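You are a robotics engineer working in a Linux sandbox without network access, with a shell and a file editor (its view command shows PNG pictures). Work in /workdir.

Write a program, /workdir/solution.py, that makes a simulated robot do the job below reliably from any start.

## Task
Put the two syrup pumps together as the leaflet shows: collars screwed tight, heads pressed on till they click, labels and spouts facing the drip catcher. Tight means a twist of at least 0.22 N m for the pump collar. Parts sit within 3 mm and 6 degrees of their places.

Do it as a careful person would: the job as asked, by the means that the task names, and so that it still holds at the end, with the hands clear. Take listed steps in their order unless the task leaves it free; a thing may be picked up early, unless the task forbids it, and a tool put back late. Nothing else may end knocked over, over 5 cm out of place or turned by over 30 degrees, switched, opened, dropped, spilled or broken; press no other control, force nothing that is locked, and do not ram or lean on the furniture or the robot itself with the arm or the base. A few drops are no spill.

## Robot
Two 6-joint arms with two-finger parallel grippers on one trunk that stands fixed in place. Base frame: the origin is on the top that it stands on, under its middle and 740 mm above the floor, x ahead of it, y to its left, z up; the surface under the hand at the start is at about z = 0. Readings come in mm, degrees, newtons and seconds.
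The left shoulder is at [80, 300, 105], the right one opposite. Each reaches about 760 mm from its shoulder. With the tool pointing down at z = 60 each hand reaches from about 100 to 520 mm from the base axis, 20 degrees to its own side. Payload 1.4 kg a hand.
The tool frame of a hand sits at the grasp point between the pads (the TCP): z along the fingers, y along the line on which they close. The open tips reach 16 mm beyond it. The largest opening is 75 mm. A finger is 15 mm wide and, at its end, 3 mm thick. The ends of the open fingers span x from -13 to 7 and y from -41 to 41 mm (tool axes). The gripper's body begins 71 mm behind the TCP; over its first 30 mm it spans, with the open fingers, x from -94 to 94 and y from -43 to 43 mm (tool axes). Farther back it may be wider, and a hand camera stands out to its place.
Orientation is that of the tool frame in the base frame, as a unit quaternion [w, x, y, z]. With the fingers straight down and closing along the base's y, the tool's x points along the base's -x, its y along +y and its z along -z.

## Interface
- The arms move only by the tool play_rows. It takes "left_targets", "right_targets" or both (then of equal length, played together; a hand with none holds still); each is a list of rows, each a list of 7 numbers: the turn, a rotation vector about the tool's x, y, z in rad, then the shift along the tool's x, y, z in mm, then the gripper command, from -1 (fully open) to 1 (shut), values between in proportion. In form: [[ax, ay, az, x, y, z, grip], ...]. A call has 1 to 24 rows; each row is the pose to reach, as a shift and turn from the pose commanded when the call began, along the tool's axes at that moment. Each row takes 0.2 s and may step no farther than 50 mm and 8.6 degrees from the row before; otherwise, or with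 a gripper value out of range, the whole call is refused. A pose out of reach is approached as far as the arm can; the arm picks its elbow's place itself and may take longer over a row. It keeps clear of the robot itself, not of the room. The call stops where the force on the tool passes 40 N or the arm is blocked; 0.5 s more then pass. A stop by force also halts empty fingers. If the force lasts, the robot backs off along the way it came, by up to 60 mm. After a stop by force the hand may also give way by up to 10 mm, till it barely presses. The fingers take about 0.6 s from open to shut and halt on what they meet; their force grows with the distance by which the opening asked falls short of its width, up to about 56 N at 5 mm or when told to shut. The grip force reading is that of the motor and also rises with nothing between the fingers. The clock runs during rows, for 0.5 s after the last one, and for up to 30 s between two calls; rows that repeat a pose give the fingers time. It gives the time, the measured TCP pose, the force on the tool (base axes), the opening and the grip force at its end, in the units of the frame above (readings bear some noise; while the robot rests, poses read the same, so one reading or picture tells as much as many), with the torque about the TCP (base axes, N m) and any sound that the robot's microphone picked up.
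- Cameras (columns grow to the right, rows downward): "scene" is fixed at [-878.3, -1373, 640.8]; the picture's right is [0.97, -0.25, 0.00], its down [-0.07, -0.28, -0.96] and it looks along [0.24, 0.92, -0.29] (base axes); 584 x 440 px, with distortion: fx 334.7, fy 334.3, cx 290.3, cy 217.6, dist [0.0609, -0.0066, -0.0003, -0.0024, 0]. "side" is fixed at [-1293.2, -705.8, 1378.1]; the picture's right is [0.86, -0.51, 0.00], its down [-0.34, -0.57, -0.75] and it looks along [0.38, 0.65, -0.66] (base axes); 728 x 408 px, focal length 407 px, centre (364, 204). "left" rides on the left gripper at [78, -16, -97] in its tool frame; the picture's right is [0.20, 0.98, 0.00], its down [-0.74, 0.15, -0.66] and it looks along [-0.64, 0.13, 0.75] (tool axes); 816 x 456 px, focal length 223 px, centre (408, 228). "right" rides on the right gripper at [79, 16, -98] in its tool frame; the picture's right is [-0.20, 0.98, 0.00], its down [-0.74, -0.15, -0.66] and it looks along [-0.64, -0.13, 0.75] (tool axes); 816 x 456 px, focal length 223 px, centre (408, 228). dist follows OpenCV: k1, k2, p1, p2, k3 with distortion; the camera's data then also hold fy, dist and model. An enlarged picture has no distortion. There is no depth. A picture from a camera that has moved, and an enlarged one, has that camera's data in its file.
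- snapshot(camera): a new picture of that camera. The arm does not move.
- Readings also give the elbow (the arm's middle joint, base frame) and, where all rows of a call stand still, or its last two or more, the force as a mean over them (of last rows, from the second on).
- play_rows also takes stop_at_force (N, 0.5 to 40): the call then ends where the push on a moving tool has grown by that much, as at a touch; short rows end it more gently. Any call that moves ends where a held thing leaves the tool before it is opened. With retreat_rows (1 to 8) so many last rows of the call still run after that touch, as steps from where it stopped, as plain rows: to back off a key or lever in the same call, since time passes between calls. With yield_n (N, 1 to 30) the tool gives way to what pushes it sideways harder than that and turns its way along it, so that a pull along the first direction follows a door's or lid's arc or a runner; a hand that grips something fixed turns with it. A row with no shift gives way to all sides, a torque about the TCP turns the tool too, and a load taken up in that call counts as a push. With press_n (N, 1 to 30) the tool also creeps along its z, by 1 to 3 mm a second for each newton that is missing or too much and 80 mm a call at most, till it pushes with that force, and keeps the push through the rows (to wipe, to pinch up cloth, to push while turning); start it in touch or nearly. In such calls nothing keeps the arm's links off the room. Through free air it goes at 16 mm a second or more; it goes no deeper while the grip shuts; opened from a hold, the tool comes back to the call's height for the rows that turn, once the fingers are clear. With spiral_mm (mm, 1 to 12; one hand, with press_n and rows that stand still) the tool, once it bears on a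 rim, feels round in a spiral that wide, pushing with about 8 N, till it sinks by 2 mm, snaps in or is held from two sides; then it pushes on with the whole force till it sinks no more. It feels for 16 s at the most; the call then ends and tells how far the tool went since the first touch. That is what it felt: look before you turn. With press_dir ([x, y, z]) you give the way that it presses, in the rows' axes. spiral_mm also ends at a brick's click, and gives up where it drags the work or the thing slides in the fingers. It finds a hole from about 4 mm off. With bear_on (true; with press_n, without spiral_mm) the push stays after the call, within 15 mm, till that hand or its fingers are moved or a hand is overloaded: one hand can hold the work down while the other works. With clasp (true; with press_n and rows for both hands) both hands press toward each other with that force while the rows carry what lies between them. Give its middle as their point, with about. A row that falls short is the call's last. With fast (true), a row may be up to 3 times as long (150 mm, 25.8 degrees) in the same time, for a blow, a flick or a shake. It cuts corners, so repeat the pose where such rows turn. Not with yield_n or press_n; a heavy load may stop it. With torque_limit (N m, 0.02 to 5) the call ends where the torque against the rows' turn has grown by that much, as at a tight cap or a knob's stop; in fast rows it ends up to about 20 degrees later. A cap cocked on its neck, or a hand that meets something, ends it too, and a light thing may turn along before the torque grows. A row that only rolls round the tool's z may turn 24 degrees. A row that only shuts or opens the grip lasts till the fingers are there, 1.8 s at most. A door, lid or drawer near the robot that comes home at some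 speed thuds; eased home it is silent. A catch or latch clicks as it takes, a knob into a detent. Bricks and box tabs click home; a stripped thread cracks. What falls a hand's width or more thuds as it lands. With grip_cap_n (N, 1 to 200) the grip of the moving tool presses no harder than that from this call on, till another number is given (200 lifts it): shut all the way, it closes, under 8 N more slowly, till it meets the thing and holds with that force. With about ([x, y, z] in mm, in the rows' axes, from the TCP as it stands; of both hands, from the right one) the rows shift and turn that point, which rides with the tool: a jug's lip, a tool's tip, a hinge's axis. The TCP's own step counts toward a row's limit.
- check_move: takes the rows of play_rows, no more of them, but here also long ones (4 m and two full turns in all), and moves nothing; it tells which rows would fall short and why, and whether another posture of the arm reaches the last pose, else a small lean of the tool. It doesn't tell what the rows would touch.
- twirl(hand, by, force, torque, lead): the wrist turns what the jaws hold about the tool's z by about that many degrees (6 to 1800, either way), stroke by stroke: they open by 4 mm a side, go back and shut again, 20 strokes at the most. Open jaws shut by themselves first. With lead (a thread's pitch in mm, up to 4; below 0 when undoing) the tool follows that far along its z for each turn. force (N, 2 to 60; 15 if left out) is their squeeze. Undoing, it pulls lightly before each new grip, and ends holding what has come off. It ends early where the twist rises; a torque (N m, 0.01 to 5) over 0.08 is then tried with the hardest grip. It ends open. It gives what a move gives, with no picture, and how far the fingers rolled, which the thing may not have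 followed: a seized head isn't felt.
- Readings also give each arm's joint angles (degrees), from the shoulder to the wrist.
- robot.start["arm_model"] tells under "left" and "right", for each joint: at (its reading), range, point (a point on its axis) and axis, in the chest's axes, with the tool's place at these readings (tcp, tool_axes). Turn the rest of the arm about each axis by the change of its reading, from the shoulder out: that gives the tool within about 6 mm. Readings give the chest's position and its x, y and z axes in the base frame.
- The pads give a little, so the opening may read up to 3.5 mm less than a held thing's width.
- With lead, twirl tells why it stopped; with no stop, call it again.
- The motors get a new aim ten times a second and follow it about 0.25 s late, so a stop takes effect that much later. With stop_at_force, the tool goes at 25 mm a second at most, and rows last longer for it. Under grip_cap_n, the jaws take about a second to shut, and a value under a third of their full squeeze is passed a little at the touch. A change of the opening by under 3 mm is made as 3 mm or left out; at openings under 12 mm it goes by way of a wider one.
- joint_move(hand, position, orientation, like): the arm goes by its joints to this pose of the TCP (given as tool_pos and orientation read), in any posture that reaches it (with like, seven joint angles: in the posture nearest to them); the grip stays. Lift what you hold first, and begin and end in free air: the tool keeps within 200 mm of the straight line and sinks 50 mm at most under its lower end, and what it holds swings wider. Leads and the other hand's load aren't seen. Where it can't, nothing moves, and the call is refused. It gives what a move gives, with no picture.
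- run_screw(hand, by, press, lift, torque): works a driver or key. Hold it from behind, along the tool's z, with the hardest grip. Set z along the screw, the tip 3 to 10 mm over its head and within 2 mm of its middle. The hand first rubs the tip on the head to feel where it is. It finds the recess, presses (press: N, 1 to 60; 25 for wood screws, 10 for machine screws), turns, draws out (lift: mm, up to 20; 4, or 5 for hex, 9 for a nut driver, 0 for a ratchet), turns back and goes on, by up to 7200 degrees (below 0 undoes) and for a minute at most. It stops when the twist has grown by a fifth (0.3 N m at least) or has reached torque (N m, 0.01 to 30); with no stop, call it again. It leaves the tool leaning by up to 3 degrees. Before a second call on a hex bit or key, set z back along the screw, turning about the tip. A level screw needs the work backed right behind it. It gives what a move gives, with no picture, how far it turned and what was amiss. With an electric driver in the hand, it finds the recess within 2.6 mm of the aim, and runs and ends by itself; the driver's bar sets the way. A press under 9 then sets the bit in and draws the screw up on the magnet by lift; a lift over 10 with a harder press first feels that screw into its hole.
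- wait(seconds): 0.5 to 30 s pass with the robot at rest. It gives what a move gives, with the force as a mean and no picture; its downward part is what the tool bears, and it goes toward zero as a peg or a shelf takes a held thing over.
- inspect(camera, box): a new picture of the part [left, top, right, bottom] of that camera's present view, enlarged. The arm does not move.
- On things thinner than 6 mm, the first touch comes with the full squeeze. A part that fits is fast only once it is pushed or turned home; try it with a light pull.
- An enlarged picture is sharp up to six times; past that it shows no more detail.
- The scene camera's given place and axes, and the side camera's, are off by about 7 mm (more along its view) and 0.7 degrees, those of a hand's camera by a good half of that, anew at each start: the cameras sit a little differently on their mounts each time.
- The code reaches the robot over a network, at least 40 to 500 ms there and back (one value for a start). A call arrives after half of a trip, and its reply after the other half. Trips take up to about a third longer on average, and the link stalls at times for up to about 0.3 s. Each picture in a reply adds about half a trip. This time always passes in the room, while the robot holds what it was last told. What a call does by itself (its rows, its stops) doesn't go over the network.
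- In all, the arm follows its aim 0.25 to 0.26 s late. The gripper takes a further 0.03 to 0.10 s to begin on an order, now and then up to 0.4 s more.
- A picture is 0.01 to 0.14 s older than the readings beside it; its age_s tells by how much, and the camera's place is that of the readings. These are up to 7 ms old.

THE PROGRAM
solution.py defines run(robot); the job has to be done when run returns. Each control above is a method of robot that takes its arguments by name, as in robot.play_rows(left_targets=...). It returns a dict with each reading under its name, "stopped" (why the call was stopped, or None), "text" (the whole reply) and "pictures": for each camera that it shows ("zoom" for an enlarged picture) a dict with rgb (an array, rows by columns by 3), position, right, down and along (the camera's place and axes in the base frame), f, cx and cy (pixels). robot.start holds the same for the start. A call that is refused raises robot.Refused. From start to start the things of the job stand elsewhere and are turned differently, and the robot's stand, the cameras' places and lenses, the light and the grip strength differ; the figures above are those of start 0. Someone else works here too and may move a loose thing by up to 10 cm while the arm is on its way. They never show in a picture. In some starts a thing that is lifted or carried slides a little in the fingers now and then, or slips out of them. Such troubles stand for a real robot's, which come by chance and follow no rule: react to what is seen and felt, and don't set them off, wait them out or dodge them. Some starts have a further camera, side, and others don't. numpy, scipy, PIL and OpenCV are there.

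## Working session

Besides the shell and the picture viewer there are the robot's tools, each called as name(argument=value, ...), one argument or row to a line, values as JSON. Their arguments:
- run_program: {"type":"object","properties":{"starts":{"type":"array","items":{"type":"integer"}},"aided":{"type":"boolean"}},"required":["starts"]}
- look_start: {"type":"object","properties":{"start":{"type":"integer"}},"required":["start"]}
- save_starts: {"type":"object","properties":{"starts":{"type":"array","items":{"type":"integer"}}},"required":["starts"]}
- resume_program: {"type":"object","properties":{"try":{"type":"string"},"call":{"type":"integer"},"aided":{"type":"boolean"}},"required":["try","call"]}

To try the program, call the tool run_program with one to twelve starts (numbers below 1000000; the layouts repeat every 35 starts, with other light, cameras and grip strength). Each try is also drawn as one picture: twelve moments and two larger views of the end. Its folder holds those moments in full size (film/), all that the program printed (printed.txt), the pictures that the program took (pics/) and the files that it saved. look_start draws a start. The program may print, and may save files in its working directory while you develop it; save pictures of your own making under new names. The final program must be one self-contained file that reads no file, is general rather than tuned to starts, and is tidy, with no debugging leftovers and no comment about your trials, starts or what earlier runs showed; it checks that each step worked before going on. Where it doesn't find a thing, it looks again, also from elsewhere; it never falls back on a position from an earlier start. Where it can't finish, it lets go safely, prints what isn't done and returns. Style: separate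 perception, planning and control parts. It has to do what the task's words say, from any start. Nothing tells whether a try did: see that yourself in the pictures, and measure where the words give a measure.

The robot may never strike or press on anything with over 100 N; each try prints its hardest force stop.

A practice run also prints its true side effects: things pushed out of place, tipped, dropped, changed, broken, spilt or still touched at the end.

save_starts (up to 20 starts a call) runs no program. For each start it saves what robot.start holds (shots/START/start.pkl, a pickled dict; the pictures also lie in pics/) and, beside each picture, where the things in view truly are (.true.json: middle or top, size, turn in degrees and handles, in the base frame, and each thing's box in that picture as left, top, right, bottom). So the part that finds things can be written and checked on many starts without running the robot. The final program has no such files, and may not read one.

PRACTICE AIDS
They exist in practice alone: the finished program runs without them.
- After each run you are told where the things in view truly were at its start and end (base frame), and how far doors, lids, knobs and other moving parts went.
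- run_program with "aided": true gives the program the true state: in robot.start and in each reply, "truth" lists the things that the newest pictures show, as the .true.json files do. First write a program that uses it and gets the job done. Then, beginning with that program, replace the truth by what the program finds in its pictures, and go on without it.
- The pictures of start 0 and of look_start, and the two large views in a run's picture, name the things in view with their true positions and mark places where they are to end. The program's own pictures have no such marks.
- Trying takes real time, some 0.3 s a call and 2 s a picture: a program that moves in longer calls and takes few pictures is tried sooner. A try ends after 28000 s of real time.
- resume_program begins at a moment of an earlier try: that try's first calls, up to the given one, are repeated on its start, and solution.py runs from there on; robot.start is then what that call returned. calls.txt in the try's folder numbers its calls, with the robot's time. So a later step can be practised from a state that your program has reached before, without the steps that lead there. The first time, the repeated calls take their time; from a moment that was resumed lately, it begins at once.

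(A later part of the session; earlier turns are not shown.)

```bash
cd /workdir && cat src/m_skills.py devlog.py mock.py build.sh calls.py show.py
```

```text
# ======================================================================================
# Control: picking, placing and fitting
# ======================================================================================

SQUEEZE = {"catcher": 25, "brown jar": 40, "honey jar": 40, "barrel": 25, "spring": 12, "plunger": 25, "collar": 25, "head": 35}


def grip(arm, tool, width, force):
    """Goes straight to a tool pose and shuts the fingers on something of a width; tells whether they have it."""
    arm.line(tool, 8.0)
    arm.settle(tool)
    arm.shut(force)
    note('gripped %.1f of %.1f miss %.1f' % (arm.opening, width, arm.miss(tool)))
    return -4.5 < arm.opening - width < 2.5


def let_go(arm, spare=SPARE_OPENING):
    arm.relax()
    arm.open(arm.opening + 2 + spare)
    arm.line(arm.tool @ shift(z=-APPROACH))


def pick(rig, thing, move):
    """Takes a thing with the grasp of a move and lifts it."""
    arm, hold, planned = rig.free_arm(move.hand), move.grasp.hold, thing.middle
    arm.open(hold.width + SPARE_OPENING)
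    rig.travel_to(arm, thing.pose @ move.grasp.pose @ shift(z=-APPROACH))
    if not rig.measure(arm, thing):
        raise Mislaid(thing, f"the {thing.kind} isn't where it was")
    if norm(thing.middle - planned) > 14:
        raise Setback(f"the {thing.kind} has been moved")
    arm.settle(thing.pose @ move.grasp.pose @ shift(z=-APPROACH / 2), 1.5)
    rig.measure(arm, thing, 1.0, 1.0)
    if not grip(arm, thing.pose @ move.grasp.pose, hold.width, SQUEEZE[thing.kind]):
        raise Mislaid(thing, f"the fingers missed the {thing.kind}")
    arm.held, arm.hold, arm.load = thing, hold, inverse(arm.tool) @ thing.pose
    arm.line(moved(arm.tool, (0, 0, LIFT)), 8.0)
    rig.measure_held(arm)
    return arm


def carry(rig, arm, place):
    """Brings the held thing over a place; returns the pose that the thing is to have there."""
    thing = arm.held
    grasps = alike_grasps(thing.kind, Grasp(inverse(arm.load), arm.hold, 0, 0.0))
    tool = Planner(rig.scene, rig.models, thing, grasps).best_tool(place, arm.hand)
    if tool is None:
        raise Setback(f"the {thing.kind} can't be put down as it is held")
    rig.travel_to(arm, moved(tool, (0, 0, place.rise)))
    return tool @ arm.load


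def set_down(rig, arm, place):
    thing, goal = arm.held, carry(rig, arm, place)
    rig.measure_held(arm)
    arm.settle(moved(goal, (0, 0, 10)) @ inverse(arm.load), 1.5)
    left = arm.lower(moved(goal, (0, 0, -8)) @ inverse(arm.load), push=3.5, steered=12)
    note('set down left %.1f' % left)
    let_go(arm)
    thing.pose = goal
    if not rig.measure(arm, thing):
        raise Mislaid(thing, f"the {thing.kind} didn't stay where it was put")


def bring(rig, thing, goal):
    """Brings a thing over its place in the assembly; returns the arm and the pose that the thing is to have."""
    for _ in range(4):
        move = Planner(rig.scene, rig.models, thing).next_move(goal)
        if move is None:
            break
        note('move %s %s tilt %.0f final %s' % (thing.kind, move.hand, lean_of(move.grasp.pose @ pose(TOOL_DOWN)), move.place.final))
        arm = pick(rig, thing, move)
        if move.place.final:
            return arm, carry(rig, arm, goal)
        set_down(rig, arm, move.place)
    raise Setback(f"there is no way to bring the {thing.kind} to its place")


@dataclass(frozen=True)
class Fitting:
    """How a part goes down onto its seat; heights are those of the part's foot in the seat's frame.

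    It first meets the seat at entry, is let go at release and comes to rest at rest. It counts as in
    when it has come within slack of release. Its point at the height guide has to be steered best.
    """
    entry: float
    release: float
    rest: float
    slack: float
    guide: float = 0.0
    push: float = 5.0
    spare: float = SPARE_OPENING


def trial_offsets(toward):
    """Sideways offsets to try in turn, first along the camera's line of sight, where pictures tell least."""
    ahead = unit(toward * (1, 1, 0))
    steps = [(0, 0), (0, 0), (1.8, 0), (-1.8, 0), (0, 1.5), (0, -1.5), (3.3, 0), (-3.3, 0)]
    return [along * ahead + across * np.cross(UP, ahead) for along, across in steps]


def insert(rig, arm, goal, locate_seat, fitting):
    """Lowers the held part onto its seat, which locate_seat measures; goal is where the part is to rest."""
    thing, sight = arm.held, arm.held.middle - apply(arm.tool, CAMERA_MOUNT[arm.hand][:3, 3])
    for offset in trial_offsets(sight):
        for gap in (12.0, 7.0):
            rig.measure_held(arm)
            seat = moved(upright(*locate_seat(arm)[:3, 3], yaw_of(goal)), offset)
            guide = apply(arm.load, (0, 0, fitting.guide))
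            arm.settle(seat @ shift(z=fitting.entry + gap) @ inverse(arm.load), 0.8, guide)
        tool = seat @ shift(z=fitting.release - 3 * (fitting.release == fitting.rest)) @ inverse(arm.load)
        steered = seat[2, 3] + fitting.entry + 1 - (tool @ arm.load)[2, 3]
        note('over %s %s' % (thing.kind, difference(thing.pose, seat)))
        left = arm.lower(tool, fitting.push, steered)
        for _ in range(4):
            if thing.pose[2, 3] - seat[2, 3] < fitting.release + fitting.slack:
                note('in %s %s' % (thing.kind, difference(thing.pose, seat)))
                return seat
            arm.wiggle()
            left, before = arm.lower(tool, fitting.push + 2), left
            if before - left < 2.5:
                break
        note('blocked %s %s' % (thing.kind, difference(thing.pose, seat)))
        rig.view(arm)
        arm.line(moved(arm.level_with(tool), (0, 0, steered + 12 - left)), 6.0)
    raise Setback(f"the {thing.kind} doesn't go in")


def shove(rig, thing, stand, way, length):
    """Pushes a thing with the shut fingertips; way is the frame, on the stand, along whose y they go."""
    plan = best_shove(rig.models, rig.scene.obstacles(thing), stand.pose @ way, length)
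    if plan is None:
        raise Setback(f"there is no room to push the {thing.kind}")
    arm, tool_on_stand = rig.free_arm(plan[0]), inverse(stand.pose) @ plan[1]
    arm.open(FULL_OPENING)
    rig.travel_to(arm, plan[1] @ shift(z=-APPROACH))
    if not rig.measure(arm, stand):
        raise Mislaid(stand, "the stand isn't where it was")
    arm.shut(10)
    tool, ahead = stand.pose @ tool_on_stand, (stand.pose @ way)[:3, 1]
    arm.line(moved(tool, (0, 0, LIFT)))
    if arm.lower(tool, steered=0, step=5.0) > 3:
        raise Setback(f"the fingers don't get down beside the {thing.kind}")
    for gone in np.arange(3, length + 9, 3):
        arm.through(moved(tool, ahead * gone)[None])
        note('  shove %.0f at %s strain %s' % (gone, apply(inverse(stand.pose), apply(arm.tool, PAD)), arm.strain()[:3]))
        if (arm.tool - tool)[:3, 3] @ ahead > length or arm.strain()[:3] @ ahead > 5:
            break
    arm.relax()
    arm.line(moved(arm.tool, -8 * ahead) @ shift(z=-APPROACH))
    arm.open(FULL_OPENING)
    return arm


def screw(rig, collar, hands):
    """Turns a collar clockwise, stroke by stroke, till it is tight."""
    plan = longest_stroke(rig.models, rig.scene.obstacles(collar), collar, hands)
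    if plan is None:
        raise Setback("there is no room to turn the collar")
    (hand, grasp, angle), width = plan, HOLDS["collar"][0].width
    note('stroke %s tilt %.0f angle %.0f' % (hand, lean_of(grasp @ pose(TOOL_DOWN)), angle))
    arm = rig.free_arm(hand)
    arm.open(width + SPARE_OPENING)
    rig.travel_to(arm, collar.pose @ grasp @ shift(z=-APPROACH))
    total = 0
    for stroke in range(int(1500 / angle) + 1):
        rig.measure(arm, collar, 1.5, 2.0, 1.0)
        first, axis = plumb(collar.pose) @ grasp, collar.pose[:3, 3]
        if not grip(arm, first, width, 30):
            raise Setback("the fingers missed the collar")
        twist = 0
        for turned in np.arange(6, angle + 1, 6):
            arm.through(spun(first, axis, -turned)[None], force=(0, 0, -3))
            twist = -arm.strain()[5]
            note('  turn %.0f got %.1f strain %s twist %.2f T %.2f %s' % (total + turned, -difference(arm.tool, first)[2], arm.strain()[:3], twist, _R[0].last[hand + '_wrist_torque'][2], arm.heard))
            if twist > 0.4:
                break
        total += turned
        arm.relax()
        arm.open(width + SPARE_OPENING)
        if twist > 0.4:
            arm.line(arm.tool @ shift(z=-APPROACH))
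            return arm
        arm.through(np.array([spun(first, axis, -back) for back in np.linspace(turned, 0, 12)]), 16.0)
    raise Setback("the collar doesn't get tight")


def press_home(arm, point):
    """Presses the held part straight down, harder and harder, till it clicks."""
    start, arm.heard = arm.tool, ""
    for force in np.arange(4, 37, 3):
        arm.through(arm.level_with(start)[None], 6.0, (0, 0, -force), point)
        note('  press %.0f moved %s strain %s F %s %s' % (force, difference(arm.tool, start), arm.strain()[:3], _R[0].last[arm.hand + '_wrist_force'], arm.heard))
        if "click" in arm.heard:
            return True
    return False

# ---------------------------------------------------------------- dev only
import pickle as _pk, time as _tm, traceback as _tb, base64 as _b64
np.set_printoptions(precision=1,suppress=True,linewidth=170)
_R=[None];_N=[]
class Logged:
    def __init__(s,robot,n=0):
        s._r=robot;s.start=robot.start;s.Refused=robot.Refused;s.log=[];s.n=n;s._rec('start',{},robot.start);_R[0]=s
    def _rec(s,name,kw,r):
        d={k:v for k,v in r.items() if k!='pictures'};d['pictures']={}
        for c,p in r.get('pictures',{}).items():
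            d['pictures'][c]={k:v for k,v in p.items() if k!='rgb'}
            cv2.imwrite(f'im{s.n:04d}{c}.png',p['rgb'][...,::-1])
        s.log.append((s.n,name,kw,d));s.n+=1;s.last=r
        for l in r.get('text','').split('\n'):
            if any(w in l.lower() for w in('sound','click','thud','crack','heard','microphone')): note('SOUND '+l[:150])
    def __getattr__(s,name):
        def call(**kw):
            r=getattr(s._r,name)(**kw);s._rec(name,kw,r);return r
        return call
    def save(s): _pk.dump(s.log,open('log.pkl','wb'));_pk.dump(_N,open('fits.pkl','wb'))
def _vd(v):
    n=[e[0] for e in _R[0].log if e[3]['pictures']][-1] if not hasattr(v,'n') else v.n
    return dict(n=n,hand=v.hand,focal=v.focal,centre=v.centre,joints=v.joints,play=v.play,opening=v.opening,camera=v.camera,mount=v.mount)
_view=Arm.view
def _numbered(self,box=None):
    v=_view(self,box);v.n=_R[0].n-1;return v
Arm.view=_numbered
def note(text,thing=None,fit=None,views=(),others=(),axes=None):
    R=_R[0]
    if R is None: return
    if fit is not None:
        d=difference(pose(fit.pose[:3,:3],apply(fit.pose,thing.shape.middle)),pose(thing.pose[:3,:3],thing.middle))
        if axes is not None: d=np.r_[d[:3]@axes[:3,:3],d[3:]@axes[:3,:3]]
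        _N.append(dict(text=text,kind=thing.kind,before=thing.pose.copy(),pose=fit.pose,support=fit.support,views=[_vd(v) for v in views],others=[(o.kind,o.pose.copy()) for o in others if hasattr(o,'kind')]))
        text='#%d %s %s s%.2f n%d d%s at %s'%(len(_N)-1,text,thing.kind,fit.support,fit.seen,d,fit.pose[:3,3])
    open('notes.txt','a').write('%d t%.0f %s\n'%(R.n-1,R.log[-1][3].get('time',0),text))
def checkpoint(rig,name,extra=None):
    S=rig.scene
    st=dict(n=_R[0].n-1,models={h:m.values for h,m in rig.models.items()},things=[(t.kind,t.pose,t.fitted) for t in S.things],zs=[getattr(t,'z',0) for t in S.things],heights=np.int8(S.clutter.shape.heights),extent=S.extent,
        arms={h:dict(grip=a.grip,play=a.play,aim=a.aim,lead=a.lead,load=a.load,held=S.things.index(a.held) if a.held else None) for h,a in rig.arms.items()},extra=extra,name=name)
    _pk.dump(st,open(f'state_{name}.pkl','wb'));note('CHECKPOINT '+name);_R[0].save()
def restore(rig,st):
    S=rig.scene
    for h,v in st['models'].items(): rig.models[h].values=v
    S.things=[Thing(SHAPES[k],p,k,f) for k,p,f in st['things']];S.clutter=Body(Relief(np.float64(st['heights']),2*CELL),shift(*WORK_AREA[0]));S.extent=st['extent']
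    for t,z in zip(S.things,st['zs']): t.z=z
    for h,d in st['arms'].items():
        a=rig.arms[h];a.grip,a.play,a.aim,a.lead,a.load=d['grip'],d['play'],d['aim'],d['lead'],d['load'];a.held=None if d['held'] is None else S.things[d['held']]
def truth_of(name):
    return [t for t in _R[0].last.get('truth',[]) if name in t['name']]
"""usage: mock.py run  -- runs solution.py against an ideal robot with a cached scene (no pictures)"""
import sys,os,pickle,time,numpy as np
run_name=sys.argv[1]
D={};exec(open('dev.py').read(),D)
V,M=D['calibrated'](run_name);SC=D['load_scene'](run_name);start=pickle.load(open(f'runs/{run_name}/log.pkl','rb'))[0][3]
G={'__name__':'solution'};import types;mod=types.ModuleType('solution');sys.modules['solution']=mod;G=mod.__dict__
exec(compile(open('solution.py').read(),'solution.py','exec'),G);globals().update({k:v for k,v in G.items() if not k.startswith('__')})
os.makedirs(f'/tmp/mock/{run_name}',exist_ok=True);os.chdir(f'/tmp/mock/{run_name}');os.system('rm -f *')
class Robot:
    class Refused(Exception): pass
    def __init__(s):
        s.T={h:pose(D['unquat'](start[h+'_orientation']),start[h+'_tool_pos']) for h in HANDS};s.o={h:75. for h in HANDS};s.t=0;s.calls=0;s.start=s.reply()
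    def reply(s):
        r=dict(stopped=None,text='',time=s.t,pictures={})
        for h in HANDS:
            q=Rotation.from_matrix(s.T[h][:3,:3]).as_quat();r.update({h+'_orientation':q[[3,0,1,2]],h+'_tool_pos':s.T[h][:3,3],h+'_opening':s.o[h],h+'_wrist_force':[0,0,0],h+'_wrist_torque':[0,0,0]})
        return r
    def play_rows(s,**kw):
        for h in HANDS:
            if h+'_targets' in kw:
                rows=np.array(kw[h+'_targets']);assert 1<=len(rows)<=24 and np.isfinite(rows).all()
                P=np.concatenate([[s.T[h]],s.T[h]@small_motion(np.c_[np.degrees(rows[:,:3]),rows[:,3:6]])]);d=difference(P[1:],P[:-1])
                assert norm(d[:,:3]).max()<8.6 and norm(d[:,3:]).max()<50
                s.T[h]=P[-1];s.t+=0.2*len(rows)+0.9;s.calls+=1
                s.o[h]=(1-rows[-1,6])*37.5 if rows[-1,6]<1 else (s.o[h]-17 if 'grip_cap_n' in kw else s.o[h])
        return s.reply()
    def snapshot(s,camera,key=None):
        C=s.T[camera]@CAMERA_MOUNT[camera];r=s.reply();s.t+=2
        r['pictures'][key or camera]=dict(rgb=np.zeros((4,4,3),np.uint8),right=C[:3,0],down=C[:3,1],along=C[:3,2],position=C[:3,3],f=223,cx=408,cy=228);return r
    def wait(s,seconds): s.t+=seconds;return s.reply()
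    def inspect(s,camera,box): return s.snapshot(camera,'zoom')
G['fit_pose']=lambda body,*a,**k:Fit(body.pose,0.9,100)
def stock(self,*a,**k):
    if self.things: return
    self.things=[Thing(SHAPES[t.kind],t.pose,t.kind) for t in SC.things];self.clutter=Body(Relief(SC.clutter.shape.heights,2*CELL),SC.clutter.pose);self.extent=SC.extent
def solve(self):
    for h in HANDS: self.models[h].values=M[h].values
    return 0.3
G['Scene'].take_stock=stock;G['Scene'].table_level=lambda s,v:0.;G['Scene'].map_the_rest=lambda s,v:0.;G['Calibration'].lower=lambda *a:0;G['Calibration'].add=lambda s,v:None;G['Calibration'].solve=solve
G['label_votes']=lambda *a:np.array([[1,1],[1,0],[1,0],[1,0.]])
r=Robot();t=time.time();G['run'](r);print(run_name,'sim %.0f s, %d calls, cpu %.0f s'%(r.t,r.calls,time.time()-t))
#!/bin/bash
# usage: build.sh [extra files]
cd /workdir; python3 - "$@" <<'P'
import glob,sys
s='\n\n'.join(open(f).read() for f in sorted(glob.glob('src/[a-z]_*.py')))
for f in sys.argv[1:]: s+='\n'+open(f).read()
open('solution.py','w').write(s);compile(s,'solution.py','exec')
P
# calls.py run a b : per call: commanded step (base axes), reading step, force
exec(open('dev.py').read());np.set_printoptions(precision=1)
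L=pickle.load(open(f'runs/{sys.argv[1]}/log.pkl','rb'));rd=lambda r,h:pose(unquat(r[h+'_orientation']),r[h+'_tool_pos'])
cmd={h:rd(L[0][3],h) for h in HANDS};R=[tuple(map(int,a.split('-'))) for a in sys.argv[2:]];last=dict(cmd)
for n,name,kw,r in L[1:]:
    for h in HANDS:
        if h+'_targets' in kw:
            row=np.array(kw[h+'_targets'][-1]);c0=cmd[h];cmd[h]=cmd[h]@small_motion(np.r_[np.degrees(row[:3]),row[3:6]]);T=rd(r,h)
            if any(a<=n<=b for a,b in R):
                lag=difference(cmd[h],T)
                print(n,h[0],len(kw[h+'_targets']),'cmd',difference(cmd[h],c0)[3:],'got',difference(T,last[h])[3:],'lag',lag[3:],'%.1f'%norm(lag[:3]),'F',np.array(r[h+'_wrist_force']),'Tz %.2f'%r[h+'_wrist_torque'][2],'o',r[h+'_opening'],(r['stopped'] or '')[:60],'|'.join(l for l in r['text'].split('\n') if not l.startswith(('left_','right_','chest','time','left j','right j')))[:200])
            last[h]=T
            if r['stopped']: cmd[h]=T
# show.py run item...   item: #fit or picture number ; options w= c=
exec(open('dev.py').read())
run=sys.argv[1];o=dict(w=560,c=3);ims=[];F=None
for a in sys.argv[2:]:
    if '=' in a: o[a[0]]=int(a[2:]);continue
    r=run
    if ':' in a: r,a=a.split(':');F=None
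    if a[0]=='f': F=F or load_fits(r);im=fit_image(F[int(a[1:])])
    else: im=cv2.convertScaleAbs(cv2.imread(sorted(glob.glob(f'runs/{r}/im{int(a):04d}*.png'))[-1]),alpha=1.5)
    cv2.putText(im,a,(8,30),0,1,(0,0,255),2);ims.append(im)
    if r!=run: F=None
sheet(ims,o['c'],o['w'])
```

```bash
cd /workdir && cat src/b_shapes.py src/f_scene.py
```

```text
# ======================================================================================
# Geometry: shapes
# ======================================================================================


class Loft:
    """A solid whose cross-sections along z are rounded rectangles.

    A section is (z, half length, half width, corner radius, middle x, middle y).
    """

    def __init__(self, sections, frame=np.eye(4)):
        self.sections, self.frame = np.array(sorted(map(tuple, sections)), float), frame

    def section_at(self, z):
        return [np.interp(z, self.sections[:, 0], column) for column in self.sections.T[1:]]

    def distance(self, points):
        x, y, z = np.moveaxis(apply(inverse(self.frame), points), -1, 0)
        half_x, half_y, radius, middle_x, middle_y = self.section_at(z)

        def corner(a, b):
            return np.hypot(np.maximum(a, 0), np.maximum(b, 0)) + np.minimum(np.maximum(a, b), 0)

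        flat = corner(np.abs(x - middle_x) - half_x + radius, np.abs(y - middle_y) - half_y + radius) - radius
        return corner(flat, np.maximum(self.sections[0, 0] - z, z - self.sections[-1, 0]))

    def corners(self, z):
        """Middles of the four corner arcs at a height, and their radius."""
        half_x, half_y, radius, middle_x, middle_y = self.section_at(z)
        reach = np.array([[1, 1], [-1, 1], [-1, -1], [1, -1]]) * (half_x - radius, half_y - radius)
        return np.column_stack([reach + (middle_x, middle_y), np.full(4, z)]), radius

    def outline(self, z):
        middles, radius = self.corners(z)
        angles = np.radians(np.linspace(0, 90, 13) + 90 * np.arange(4)[:, None])
        arcs = middles[:, None] + radius * np.stack([np.cos(angles), np.sin(angles), 0 * angles], -1)
        return apply(self.frame, np.vstack([*arcs, arcs[0, :1]]))

    def creases(self):
        """The heights at which the outline is a sharp edge."""
        steps = np.diff(self.sections[:, :3], axis=0)
        slopes = np.degrees(np.arctan2(steps[:, 1:], steps[:, :1]))
        return self.sections[np.r_[True, np.abs(np.diff(slopes, axis=0)).max(1) > 30, True], 0]

    def ribs(self):
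        """The lengthwise edges, each as a cone: its two ends and their radii."""
        found = []
        for low, high in zip(self.sections[:-1, 0], self.sections[1:, 0]):
            (starts, start_radius), (ends, end_radius) = self.corners(low), self.corners(high)
            found += [(*apply(self.frame, a), *apply(self.frame, b), start_radius, end_radius)
                      for a, b in zip(starts, ends)]
        return sorted(set(found))

    def surface(self, spacing):
        low, high = self.sections[[0, -1], 0]
        levels = np.linspace(low, high, int((high - low) / spacing) + 2)
        points = [along_line(self.outline(z), spacing)[0] for z in levels]
        for rim in points[0], points[-1]:
            middle, rings = rim.mean(0), int(norm(rim - rim.mean(0)).max() / spacing) + 1
            points += [middle + (rim[::rings // (k + 1)] - middle) * k / rings for k in range(rings)]
        return np.vstack(points + [self.outline(z)[6::13] for z in (low, high)])


def along_line(line, spacing):
    """Evenly spaced points on a polyline, and its direction at each."""
    steps = np.diff(line, axis=0)
    lengths = np.concatenate([[0], np.cumsum(norm(steps))])
    count = max(int(lengths[-1] / spacing), 1)
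    at = (np.arange(count) + 0.5) / count * lengths[-1]
    index = np.clip(np.searchsorted(lengths, at) - 1, 0, len(steps) - 1)
    return line[index] + unit(steps[index]) * (at - lengths[index])[:, None], unit(steps[index])


def lathe(*profile, frame=np.eye(4)):
    """A round solid from (z, radius) pairs."""
    return Loft([(z, radius, radius, radius, 0, 0) for z, radius in profile], frame)


def slab(*layers, radius=0.0, frame=np.eye(4)):
    """A block from (z, (least x, most x), (least y, most y)) layers."""
    return Loft([(z, (x[1] - x[0]) / 2, (y[1] - y[0]) / 2, radius, sum(x) / 2, sum(y) / 2)
                 for z, x, y in layers], frame)


def box(x, y, z, radius=0.0):
    return slab((z[0], x, y), (z[1], x, y), radius=radius)


def rod(start, end, radius):
    way = np.subtract(end, start, dtype=float)
    return lathe((0, radius), (norm(way), radius),
                 frame=pose(Rotation.align_vectors([way], [UP])[0].as_matrix(), start))


def patch(corner, first_side, second_side):
    """The outline of a printed rectangle."""
    return np.add(corner, np.array([[0, 0], [1, 0], [1, 1], [0, 1], [0, 0]]) @ np.array([first_side, second_side]))


class Shape:
    """The form of one kind of thing: solids less hollows, and the edges that pictures show of it."""

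    def __init__(self, solids, hollows=(), marks=()):
        self.solids, self.hollows, self.marks = solids, hollows, marks
        outlines = np.vstack([solid.outline(z) for solid in solids for z in solid.sections[:, 0]])
        self.low, self.high = outlines.min(0), outlines.max(0)
        self.middle, self.radius = (self.low + self.high) / 2, norm(self.high - self.low) / 2
        self.step = max(0.6, (np.prod(self.high - self.low) / 4e5) ** (1 / 3))

    def exact_distance(self, points):
        solid = np.min([solid.distance(points) for solid in self.solids], 0)
        return np.max([solid] + [-hollow.distance(points) for hollow in self.hollows], 0)

    @cached_property
    def grid(self):
        axes = [np.arange(low, high + self.step, self.step) for low, high in zip(self.low, self.high)]
        return self.exact_distance(np.stack(np.meshgrid(*axes, indexing="ij"), -1)).astype(np.float32)

    def distance(self, points):
        """Signed distance of points, given in the shape's frame, from its surface."""
        boxed = np.clip(points, self.low, self.high)
        inner = ndimage.map_coordinates(self.grid, np.moveaxis((boxed - self.low) / self.step, -1, 0),
                                        order=1, mode="nearest")
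        outer = norm(points - boxed)
        return np.where(outer > 0, np.hypot(np.maximum(inner, 0), outer), inner)

    def blocks(self, points, eye, margin):
        """Which points are hidden from the eye by the shape, grown by the margin."""
        way = eye - points + 1e-9
        ends = np.stack([(self.low - margin - points) / way, (self.high + margin - points) / way])
        first, last = np.maximum(ends.min(0).max(1), 0), np.minimum(ends.max(0).min(1), 1)
        hidden, crossing = np.zeros(len(points), bool), first < last
        share = first[crossing, None] + (last - first)[crossing, None] * np.linspace(0, 1, 36 if self.radius < 100 else 60) ** 1.4
        probes = points[crossing, None] + share[..., None] * way[crossing, None]
        hidden[crossing] = self.distance(probes).min(1, initial=np.inf) < margin
        return hidden

    @cached_property
    def fixed_edges(self):
        """Points a millimetre apart on the outlines and marks, and their directions."""
        lines = [solid.outline(z) for solid in self.solids for z in solid.creases()]
        lines += [hollow.outline(z) for hollow in self.hollows for z in hollow.sections[:, 0]]
        points, ways = (np.vstack(part) for part in zip(*(along_line(line, 1.0) for line in (*lines, *self.marks))))
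        on_surface = np.abs(self.exact_distance(points)) < 0.35
        return points[on_surface], ways[on_surface]

    @cached_property
    def ribs(self):
        return np.array([rib for solid in self.solids for rib in solid.ribs()])

    def edges(self, eye, spacing):
        """Points on the edges and on the contours as seen from the eye, and their directions."""
        start, end, radii = self.ribs[:, :3], self.ribs[:, 3:6], self.ribs[:, 6:]
        length, axis = norm(end - start), unit(end - start)
        height = ((eye - start) * axis).sum(1)
        outward = eye - start - height[:, None] * axis
        cosine = (radii[:, 0] + (radii[:, 1] - radii[:, 0]) * height / length) / norm(outward)
        stride = max(int(round(spacing)), 1)
        found = [(self.fixed_edges[0][::stride], self.fixed_edges[1][::stride])]
        for k in np.flatnonzero(np.abs(cosine) < 1):
            sideways = np.sqrt(1 - cosine[k] ** 2) * np.cross(axis[k], unit(outward[k]))
            for side in (1, -1) if radii[k].any() else (0,):
                normal = cosine[k] * unit(outward[k]) + side * sideways
                found.append(along_line(np.array([start[k], end[k]]) + np.outer(radii[k], normal), stride))
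        return np.vstack([part[0] for part in found]), np.vstack([part[1] for part in found])

    @cached_property
    def skins(self):
        """For each solid, points that cover its outside."""
        spacing = np.clip(self.radius / 9, 4.0, 12.0)
        skins = [solid.surface(spacing) for solid in self.solids]
        return [skin[np.unique(np.round(skin / spacing * 3), axis=0, return_index=True)[1]] for skin in skins]

    @cached_property
    def surface(self):
        points = np.vstack(self.skins)
        return points[np.abs(self.exact_distance(points)) < 0.5]


@dataclass(eq=False)
class Body:
    """A shape at a place."""
    shape: Shape
    pose: np.ndarray

    @property
    def middle(self):
        return apply(self.pose, self.shape.middle)

    @property
    def bounds(self):
        reach = np.abs(self.pose[:3, :3]) @ (self.shape.high - self.shape.low) / 2
        return self.middle - reach, self.middle + reach

    def distance(self, points):
        return self.shape.distance(apply(inverse(self.pose), points))

    def hides(self, points, eye, margin):
        back = inverse(self.pose)
        return self.shape.blocks(apply(back, points), apply(back, eye), margin)


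def span(half, middle=0.0):
    return middle - half, middle + half


SOCKET_X, SOCKET_Y, STAND_FLOOR, STAND_TOP, TRAY_Y, TRAY_RIM = 46.0, 30.1, 8.0, 48.0, -31.7, 15.0
JAR_TOP, BARREL_SEAT, BARREL_TOP, BORE_FLOOR = 134.0, 118.0, 133.0, 65.0
SPRING_TOP, PLUNGER_TOP, COLLAR_TOP, HEAD_TOP, CATCHER_TOP = 30.0, 75.0, 31.0, 27.0, 17.0
DRAINER_FLOOR, DRAINER_SOCKET_X = 8.0, -28.0
LABEL = patch((-20, -28, 58), (40, 0, 0), (0, 0, 34))
TRAY_WALL = ((STAND_FLOOR, 4), (10.5, 4), (TRAY_RIM, 2))

JAR = Shape([Loft([(1, 27.9, 27.9, 9.1, 0, 0), (111, 27.9, 27.9, 9.1, 0, 0), (119, 25.6, 25.6, 9.1, 0, 0)]),
             lathe((119, 16.3), (JAR_TOP, 16.3))],
            [lathe((5, 11.7), (131, 11.7), (JAR_TOP, 13.75), (JAR_TOP + 9, 13.75))])
SHAPES = {
    "stand": Shape(
        [box(span(87.3), span(65.4), (0, 7), radius=1.5),
         slab(*[(z, span(85.2), (-64.2, wall - 64.2)) for z, wall in TRAY_WALL]),
         slab(*[(z, (-85.2, wall - 85.2), (-64.2, -3)) for z, wall in TRAY_WALL]),
         slab(*[(z, (85.2 - wall, 85.2), (-64.2, -3)) for z, wall in TRAY_WALL])]
        + [box(span(33, x), span(33, SOCKET_Y), (STAND_FLOOR, STAND_TOP)) for x in (-SOCKET_X, SOCKET_X)],
        [slab(*[(z, span(half, x), span(half, SOCKET_Y))
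                for z, half in ((STAND_FLOOR, 28.8), (43, 28.8), (STAND_TOP, 31.2), (60, 31.2))])
         for x in (-SOCKET_X, SOCKET_X)],
        [patch((x - 23, SOCKET_Y - 33, 28.8), (46, 0, 0), (0, 0, 12)) for x in (-SOCKET_X, SOCKET_X)]),
    "catcher": Shape([box(span(79.3), span(26.5), (0, 16.4), radius=2)],
                     marks=[np.array([[x - 2.6, y, 16.7], [x + 2.6, y, 16.7]])
                            for x in np.linspace(-69.4, 69.4, 16) for y in (-22.3, 22.3)]
                     + [np.array([[x, -22, 16.7], [x, 22, 16.7]]) for x in (-72, 72)]),
    "brown jar": JAR,
    "honey jar": JAR,
    "barrel": Shape([lathe((0, 2.8), (3, 4), (52, 4), (63, 11.05), (BARREL_SEAT, 11.05)),
                     lathe((BARREL_SEAT, 16.2), (121, 16.2)), lathe((121, 11.5), (BARREL_TOP, 11.5))],
                    [lathe((BORE_FLOOR, 8.25), (130.3, 8.25), (BARREL_TOP, 10.05), (BARREL_TOP + 9, 10.05))]),
    "spring": Shape([lathe((0, 6.8), (29, 6.8))], [lathe((-9, 5.7), (29, 5.7), (38, 5.7))]),
    "plunger": Shape([lathe((0, 7.9), (19.4, 7.9)), lathe((19.4, 4.05), (73.1, 4.05), (PLUNGER_TOP, 2.8))]),
    "collar": Shape([lathe((0, 21), (29, 21), (COLLAR_TOP, 19.05))],
                    [lathe((-9, 17), (0, 17), (27, 17)), lathe((20, 4.9), (COLLAR_TOP, 4.9), (40, 4.9))]),
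    "head": Shape([lathe((0, 9.05), (15, 9.05)), lathe((15, 14.05), (25, 14.05), (HEAD_TOP, 12.05)),
                   rod((0, 0, 20.6), (0, -49.9, 18), 3.55), rod((0, -49.9, 18), (0, -55.3, 11), 3.55)],
                  [lathe((-9, 4.3), (0, 4.3), (12, 4.3))]),
    "drainer": Shape([box(span(110), span(30), (0, DRAINER_FLOOR)),
                      lathe((DRAINER_FLOOR, 4), (14, 4), (19, 1.8), frame=shift(-84)),
                      lathe((DRAINER_FLOOR, 12.4), (24, 12.4), frame=shift(DRAINER_SOCKET_X)),
                      lathe((DRAINER_FLOOR, 12), (18, 12), frame=shift(28)),
                      lathe((DRAINER_FLOOR, 8.3), (48, 8.3), frame=shift(84))],
                     [lathe((DRAINER_FLOOR, 9.2), (24, 9.2), (40, 9.2), frame=shift(x)) for x in (DRAINER_SOCKET_X, 28)]),
    "leaflet": Shape([slab((3, span(210), (-97, -91)), (265, span(210), (53, 59))), box(span(210), span(96), (0, 3))]),
}

FINGER = Shape([slab((16, (-13, 7), (0, 3)), (-55, (-94, 8), (0, 21)), (-71, (-94, 8), (0, 21)))])
PALM = Shape([box((-88, 2), span(50), (-100, -71)), lathe((-195, 30), (-95, 30), frame=shift(-44))])
HAND_CAMERA = Shape([box((72, 102), span(32), (-124, -92)), rod((-15, 0, -122), (80, 0, -112), 8)])
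LINK_RADII = (38.0, 45.0, 36.0)
LINKS = [Shape([lathe((-radius / 2, radius), (length + radius / 2, radius))])
         for length, radius in zip((UPPER_ARM, np.hypot(*FOREARM), WRIST_DROP), LINK_RADII)]
ARM_FOOT = Shape([lathe((0, 46), (140, 46)), box(span(38), span(102), (0, 3))])
ROBOT_BASE = [Body(Shape([lathe((0, 54), (105, 54), (115, 46), (400, 46))]), shift())] + [
    Body(ARM_FOOT, shift(*arm_base(hand)[:2])) for hand in HANDS]


def finger_bodies(tool, opening):
    return [Body(FINGER, tool @ pose(np.diag([1.0, side, 1.0]), (0, side * opening / 2, 0))) for side in (1, -1)]


def hand_bodies(tool, opening):
    return finger_bodies(tool, opening) + [Body(PALM, tool)]


def link_bodies(hand, joints):
    points, axes, _ = arm_frames(hand, joints)
    ways = unit(np.diff(points[1:5], axis=0))
    return [Body(link, pose(np.column_stack([np.cross(axes[1], way), axes[1], way]), start))
            for link, start, way in zip(LINKS, points[1:4], ways)]


def arm_bodies(hand, joints, tool, opening):
    return hand_bodies(tool, opening) + [Body(HAND_CAMERA, tool)] + link_bodies(hand, joints)
# ======================================================================================
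# Perception: the things on the table
# ======================================================================================

JARS = ("brown jar", "honey jar")


@dataclass(eq=False)
class Thing(Body):
    """A body of a known kind; fitted tells that it has reached its place in the assembly."""
    kind: str
    fitted: bool = False


def heading_axes(frame):
    """Axes whose z is vertical and whose x is the level direction across the frame's z."""
    across = np.cross(UP, frame[:3, 2]) if 20 < lean_of(frame) < 160 else frame[:3, 0] * (1, 1, 0)
    return np.column_stack([unit(across), np.cross(UP, unit(across)), UP])


def loose_freedom(thing, spread, height, lean):
    """Likely motions of a thing that rests near its pose: spread and height in mm, lean in degrees."""
    lying, is_round = 20 < lean_of(thing.pose) < 160, LOOKS[thing.kind].period == 0
    spin = 0.0 if is_round and not lying else min(np.degrees(1.3 * spread / thing.shape.radius), 10)
    return freedom([lean, 0.0 if is_round and lying else lean, spin], [spread, spread, height], heading_axes(thing.pose))


def overlap(first, second):
    """How deep the first body reaches into the second, taken without its hollows."""
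    if norm(first.middle - second.middle) > first.shape.radius + second.shape.radius:
        return 0.0
    points = apply(inverse(second.pose), np.vstack([apply(first.pose, first.shape.surface), first.middle]))
    return -min(solid.distance(points).min() for solid in second.shape.solids)


def nearest_views(views, body, count):
    showing = [view for view in views if view.inside(*view.project(body.middle), border=-20)]
    return sorted(showing, key=lambda view: norm(view.eye - body.middle) / view.focal)[:count]


def label_votes(jar, views, occluders):
    """For each of a jar's four sides: how much of it the views show, and how white its label's place is."""
    across, up = np.meshgrid(np.linspace(0.15, 0.85, 8), np.linspace(0.15, 0.85, 6))
    spots = LABEL[0] + np.outer(across, LABEL[1] - LABEL[0]) + np.outer(up, LABEL[3] - LABEL[0])
    votes = np.zeros((4, 2))
    for side, view in itertools.product(range(4), views):
        frame = jar.pose @ pose(turn(2, 90 * side))
        points = apply(frame, spots)
        pixels, depth = view.project(points)
        seen = view.inside(pixels, depth)
        for other in (*view.own_hand(), *view.robot, *occluders):
            seen[seen] = ~other.hides(points[seen], view.eye, 3.0)
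        facing = -frame[:3, 1] @ unit(view.eye - points.mean(0))
        if facing > 0.15 and seen.sum() > 5:
            colours = view.rgb[tuple(np.round(pixels[seen]).astype(int).T[::-1])] + 4.0
            weight = seen.mean() * min(facing * view.focal / depth.mean() * 4, 1) ** 2
            votes[side] += weight * np.array([1, np.mean(colours[:, 2] / colours[:, 0] > 0.55)])
    return votes


def label_side(votes):
    """The side of a jar that most likely has the label, and by how much it beats the next."""
    scores = np.minimum(votes[:, 0], 1.5) * (votes[:, 1] / (votes[:, 0] + 1e-6) - 0.45)
    second, first = np.argsort(scores)[-2:]
    return first, scores[first] - scores[second]


class Scene:
    """All that is known to be on the table."""

    def __init__(self):
        self.things, self.clutter, self.extent = [], None, None

    def of(self, *kinds):
        return [thing for thing in self.things if thing.kind in kinds]

    def others(self, *things):
        return [other for other in self.things if other not in things]

    def obstacles(self, *without):
        return self.others(*without) + ROBOT_BASE + ([self.clutter] if self.clutter else [])

    def move(self, thing, frame):
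        """Gives a thing a new pose; what has been fitted to the stand goes along with it."""
        for part in self.things if thing.kind == "stand" else ():
            if part.fitted:
                part.pose = frame @ inverse(thing.pose) @ part.pose
        thing.pose = frame

    def evidence(self, views, area=WORK_AREA):
        evidence = Evidence(views, self.of("leaflet", *JARS), area)
        for thing in self.things:
            evidence.explain(thing)
        return evidence

    def _guesses(self, kind, evidence, tilts):
        guesses = [guess for tilt in tilts for guess in evidence.candidates(kind, tilt, 4 + 3 * LOOKS[kind].count)]
        if kind == "plunger":
            sockets = [drainer.pose @ shift(DRAINER_SOCKET_X, 0, DRAINER_FLOOR) for drainer in self.of("drainer")]
            guesses = [(0.5, socket) for socket in sockets] + [
                guess for guess in guesses if all(norm((guess[1] - socket)[:2, 3]) > 20 for socket in sockets)]
        return [(score, Thing(SHAPES[kind], frame, kind)) for score, frame in guesses]

    def _refined(self, guess, views):
        """The guess fitted to the views, and its support as a share of what is usual."""
        look, views = LOOKS[guess.kind], nearest_views(views, guess, 9)
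        height, lean = {"barrel": (4, 5), "head": (5, 3)}.get(guess.kind, (2.5, 0.3))
        for spread, needed in ((np.clip(guess.shape.radius / 10, 4, 12), 0.55), (3, 0)):
            fit = fit_pose(guess, loose_freedom(guess, spread, height, lean), views, self.things, most=100)
            guess, support = replace(guess, pose=fit.pose), fit.support / look.support * (fit.seen > 30)
            if support < needed:
                break
        return guess, support

    def _best_apart(self, found, count):
        """The best of the found things that leave room for each other and for the known ones."""
        chosen = []
        for _, support, thing in sorted(found, key=lambda entry: -entry[0]):
            rivals = [other for other in self.things if (thing.kind, other.kind) != ("plunger", "drainer")]
            rivals += [other for _, other in chosen]
            if support > 0.68 and len(chosen) < count and all(
                    overlap(thing, other) < 4 and norm(thing.middle - other.middle) > 10 for other in rivals):
                chosen.append((support, thing))
        return chosen

    def search(self, kind, evidence, views, tilts):
        """Adds the things of a kind that are missing, as far as the views show them."""
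        look, guesses, found = LOOKS[kind], self._guesses(kind, evidence, tilts), []
        missing = look.count - len(self.of(kind))
        for attempt, share in enumerate((0, 1 / 2, 1 / 4, 3 / 4, 0, 1 / 2)):
            for score, guess in guesses:
                jitter = RANDOM.normal(size=6) * (0, 0, 3, 2, 2, 0) * attempt + (0, 0, share * look.period, 0, 0, 0)
                pivot = guess.pose[:3, 3] if kind == "head" else guess.middle
                thing, support = self._refined(replace(guess, pose=displaced(guess.pose, pivot, jitter)), views)
                found.append((support + 0.6 * score, support, thing))
            chosen = self._best_apart(found, missing)
            sure = [thing for support, thing in chosen if support > 1]
            if kind == "leaflet" or (len(sure) == missing and kind not in JARS):
                break
            guesses = guesses[:1] if sure and kind in JARS else [
                (score, guess) for score, guess in guesses if score > 0.5 * guesses[0][0]
                and all(norm(guess.middle - thing.middle) > thing.shape.radius for thing in sure)]
        for _, thing in chosen:
            self.things.append(thing)
            evidence.explain(thing)

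    def missing(self):
        return [kind for kind in ("stand", *HOLDS) if len(self.of(kind)) < LOOKS[kind].count]

    def take_stock(self, kinds, views, area=WORK_AREA, any_way_up=False):
        """Searches the views for the things of some kinds that are missing."""
        evidence = self.evidence(views, area)
        for kind in kinds:
            if len(self.of(kind)) < LOOKS[kind].count:
                self.search(kind, evidence, views, LOOKS[kind].tilts[:None if any_way_up else 1])

    def table_level(self, views):
        """How high some views place the feet of the known things."""
        fits = [fit_pose(thing, loose_freedom(thing, 3, 3, 0.3), nearest_views(views, thing, 6), self.others(thing))
                for thing in self.of(*JARS, "drainer", "stand", "catcher")]
        return np.median([0.0] + [fit.pose[2, 3] for fit in fits if fit.support > 0.35 and fit.seen > 100])

    def map_the_rest(self, views):
        """Notes what else lies about, and how far the parts are spread over the table."""
        self.clutter = self.evidence(views).clutter()
        places = np.array([thing.middle[:2] for thing in self.things if thing.kind in HOLDS] + [[150, 0], [400, 0]])
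        self.extent = np.array([[120, places[:, 1].min()], [min(places[:, 0].max(), 520), places[:, 1].max()]])
```

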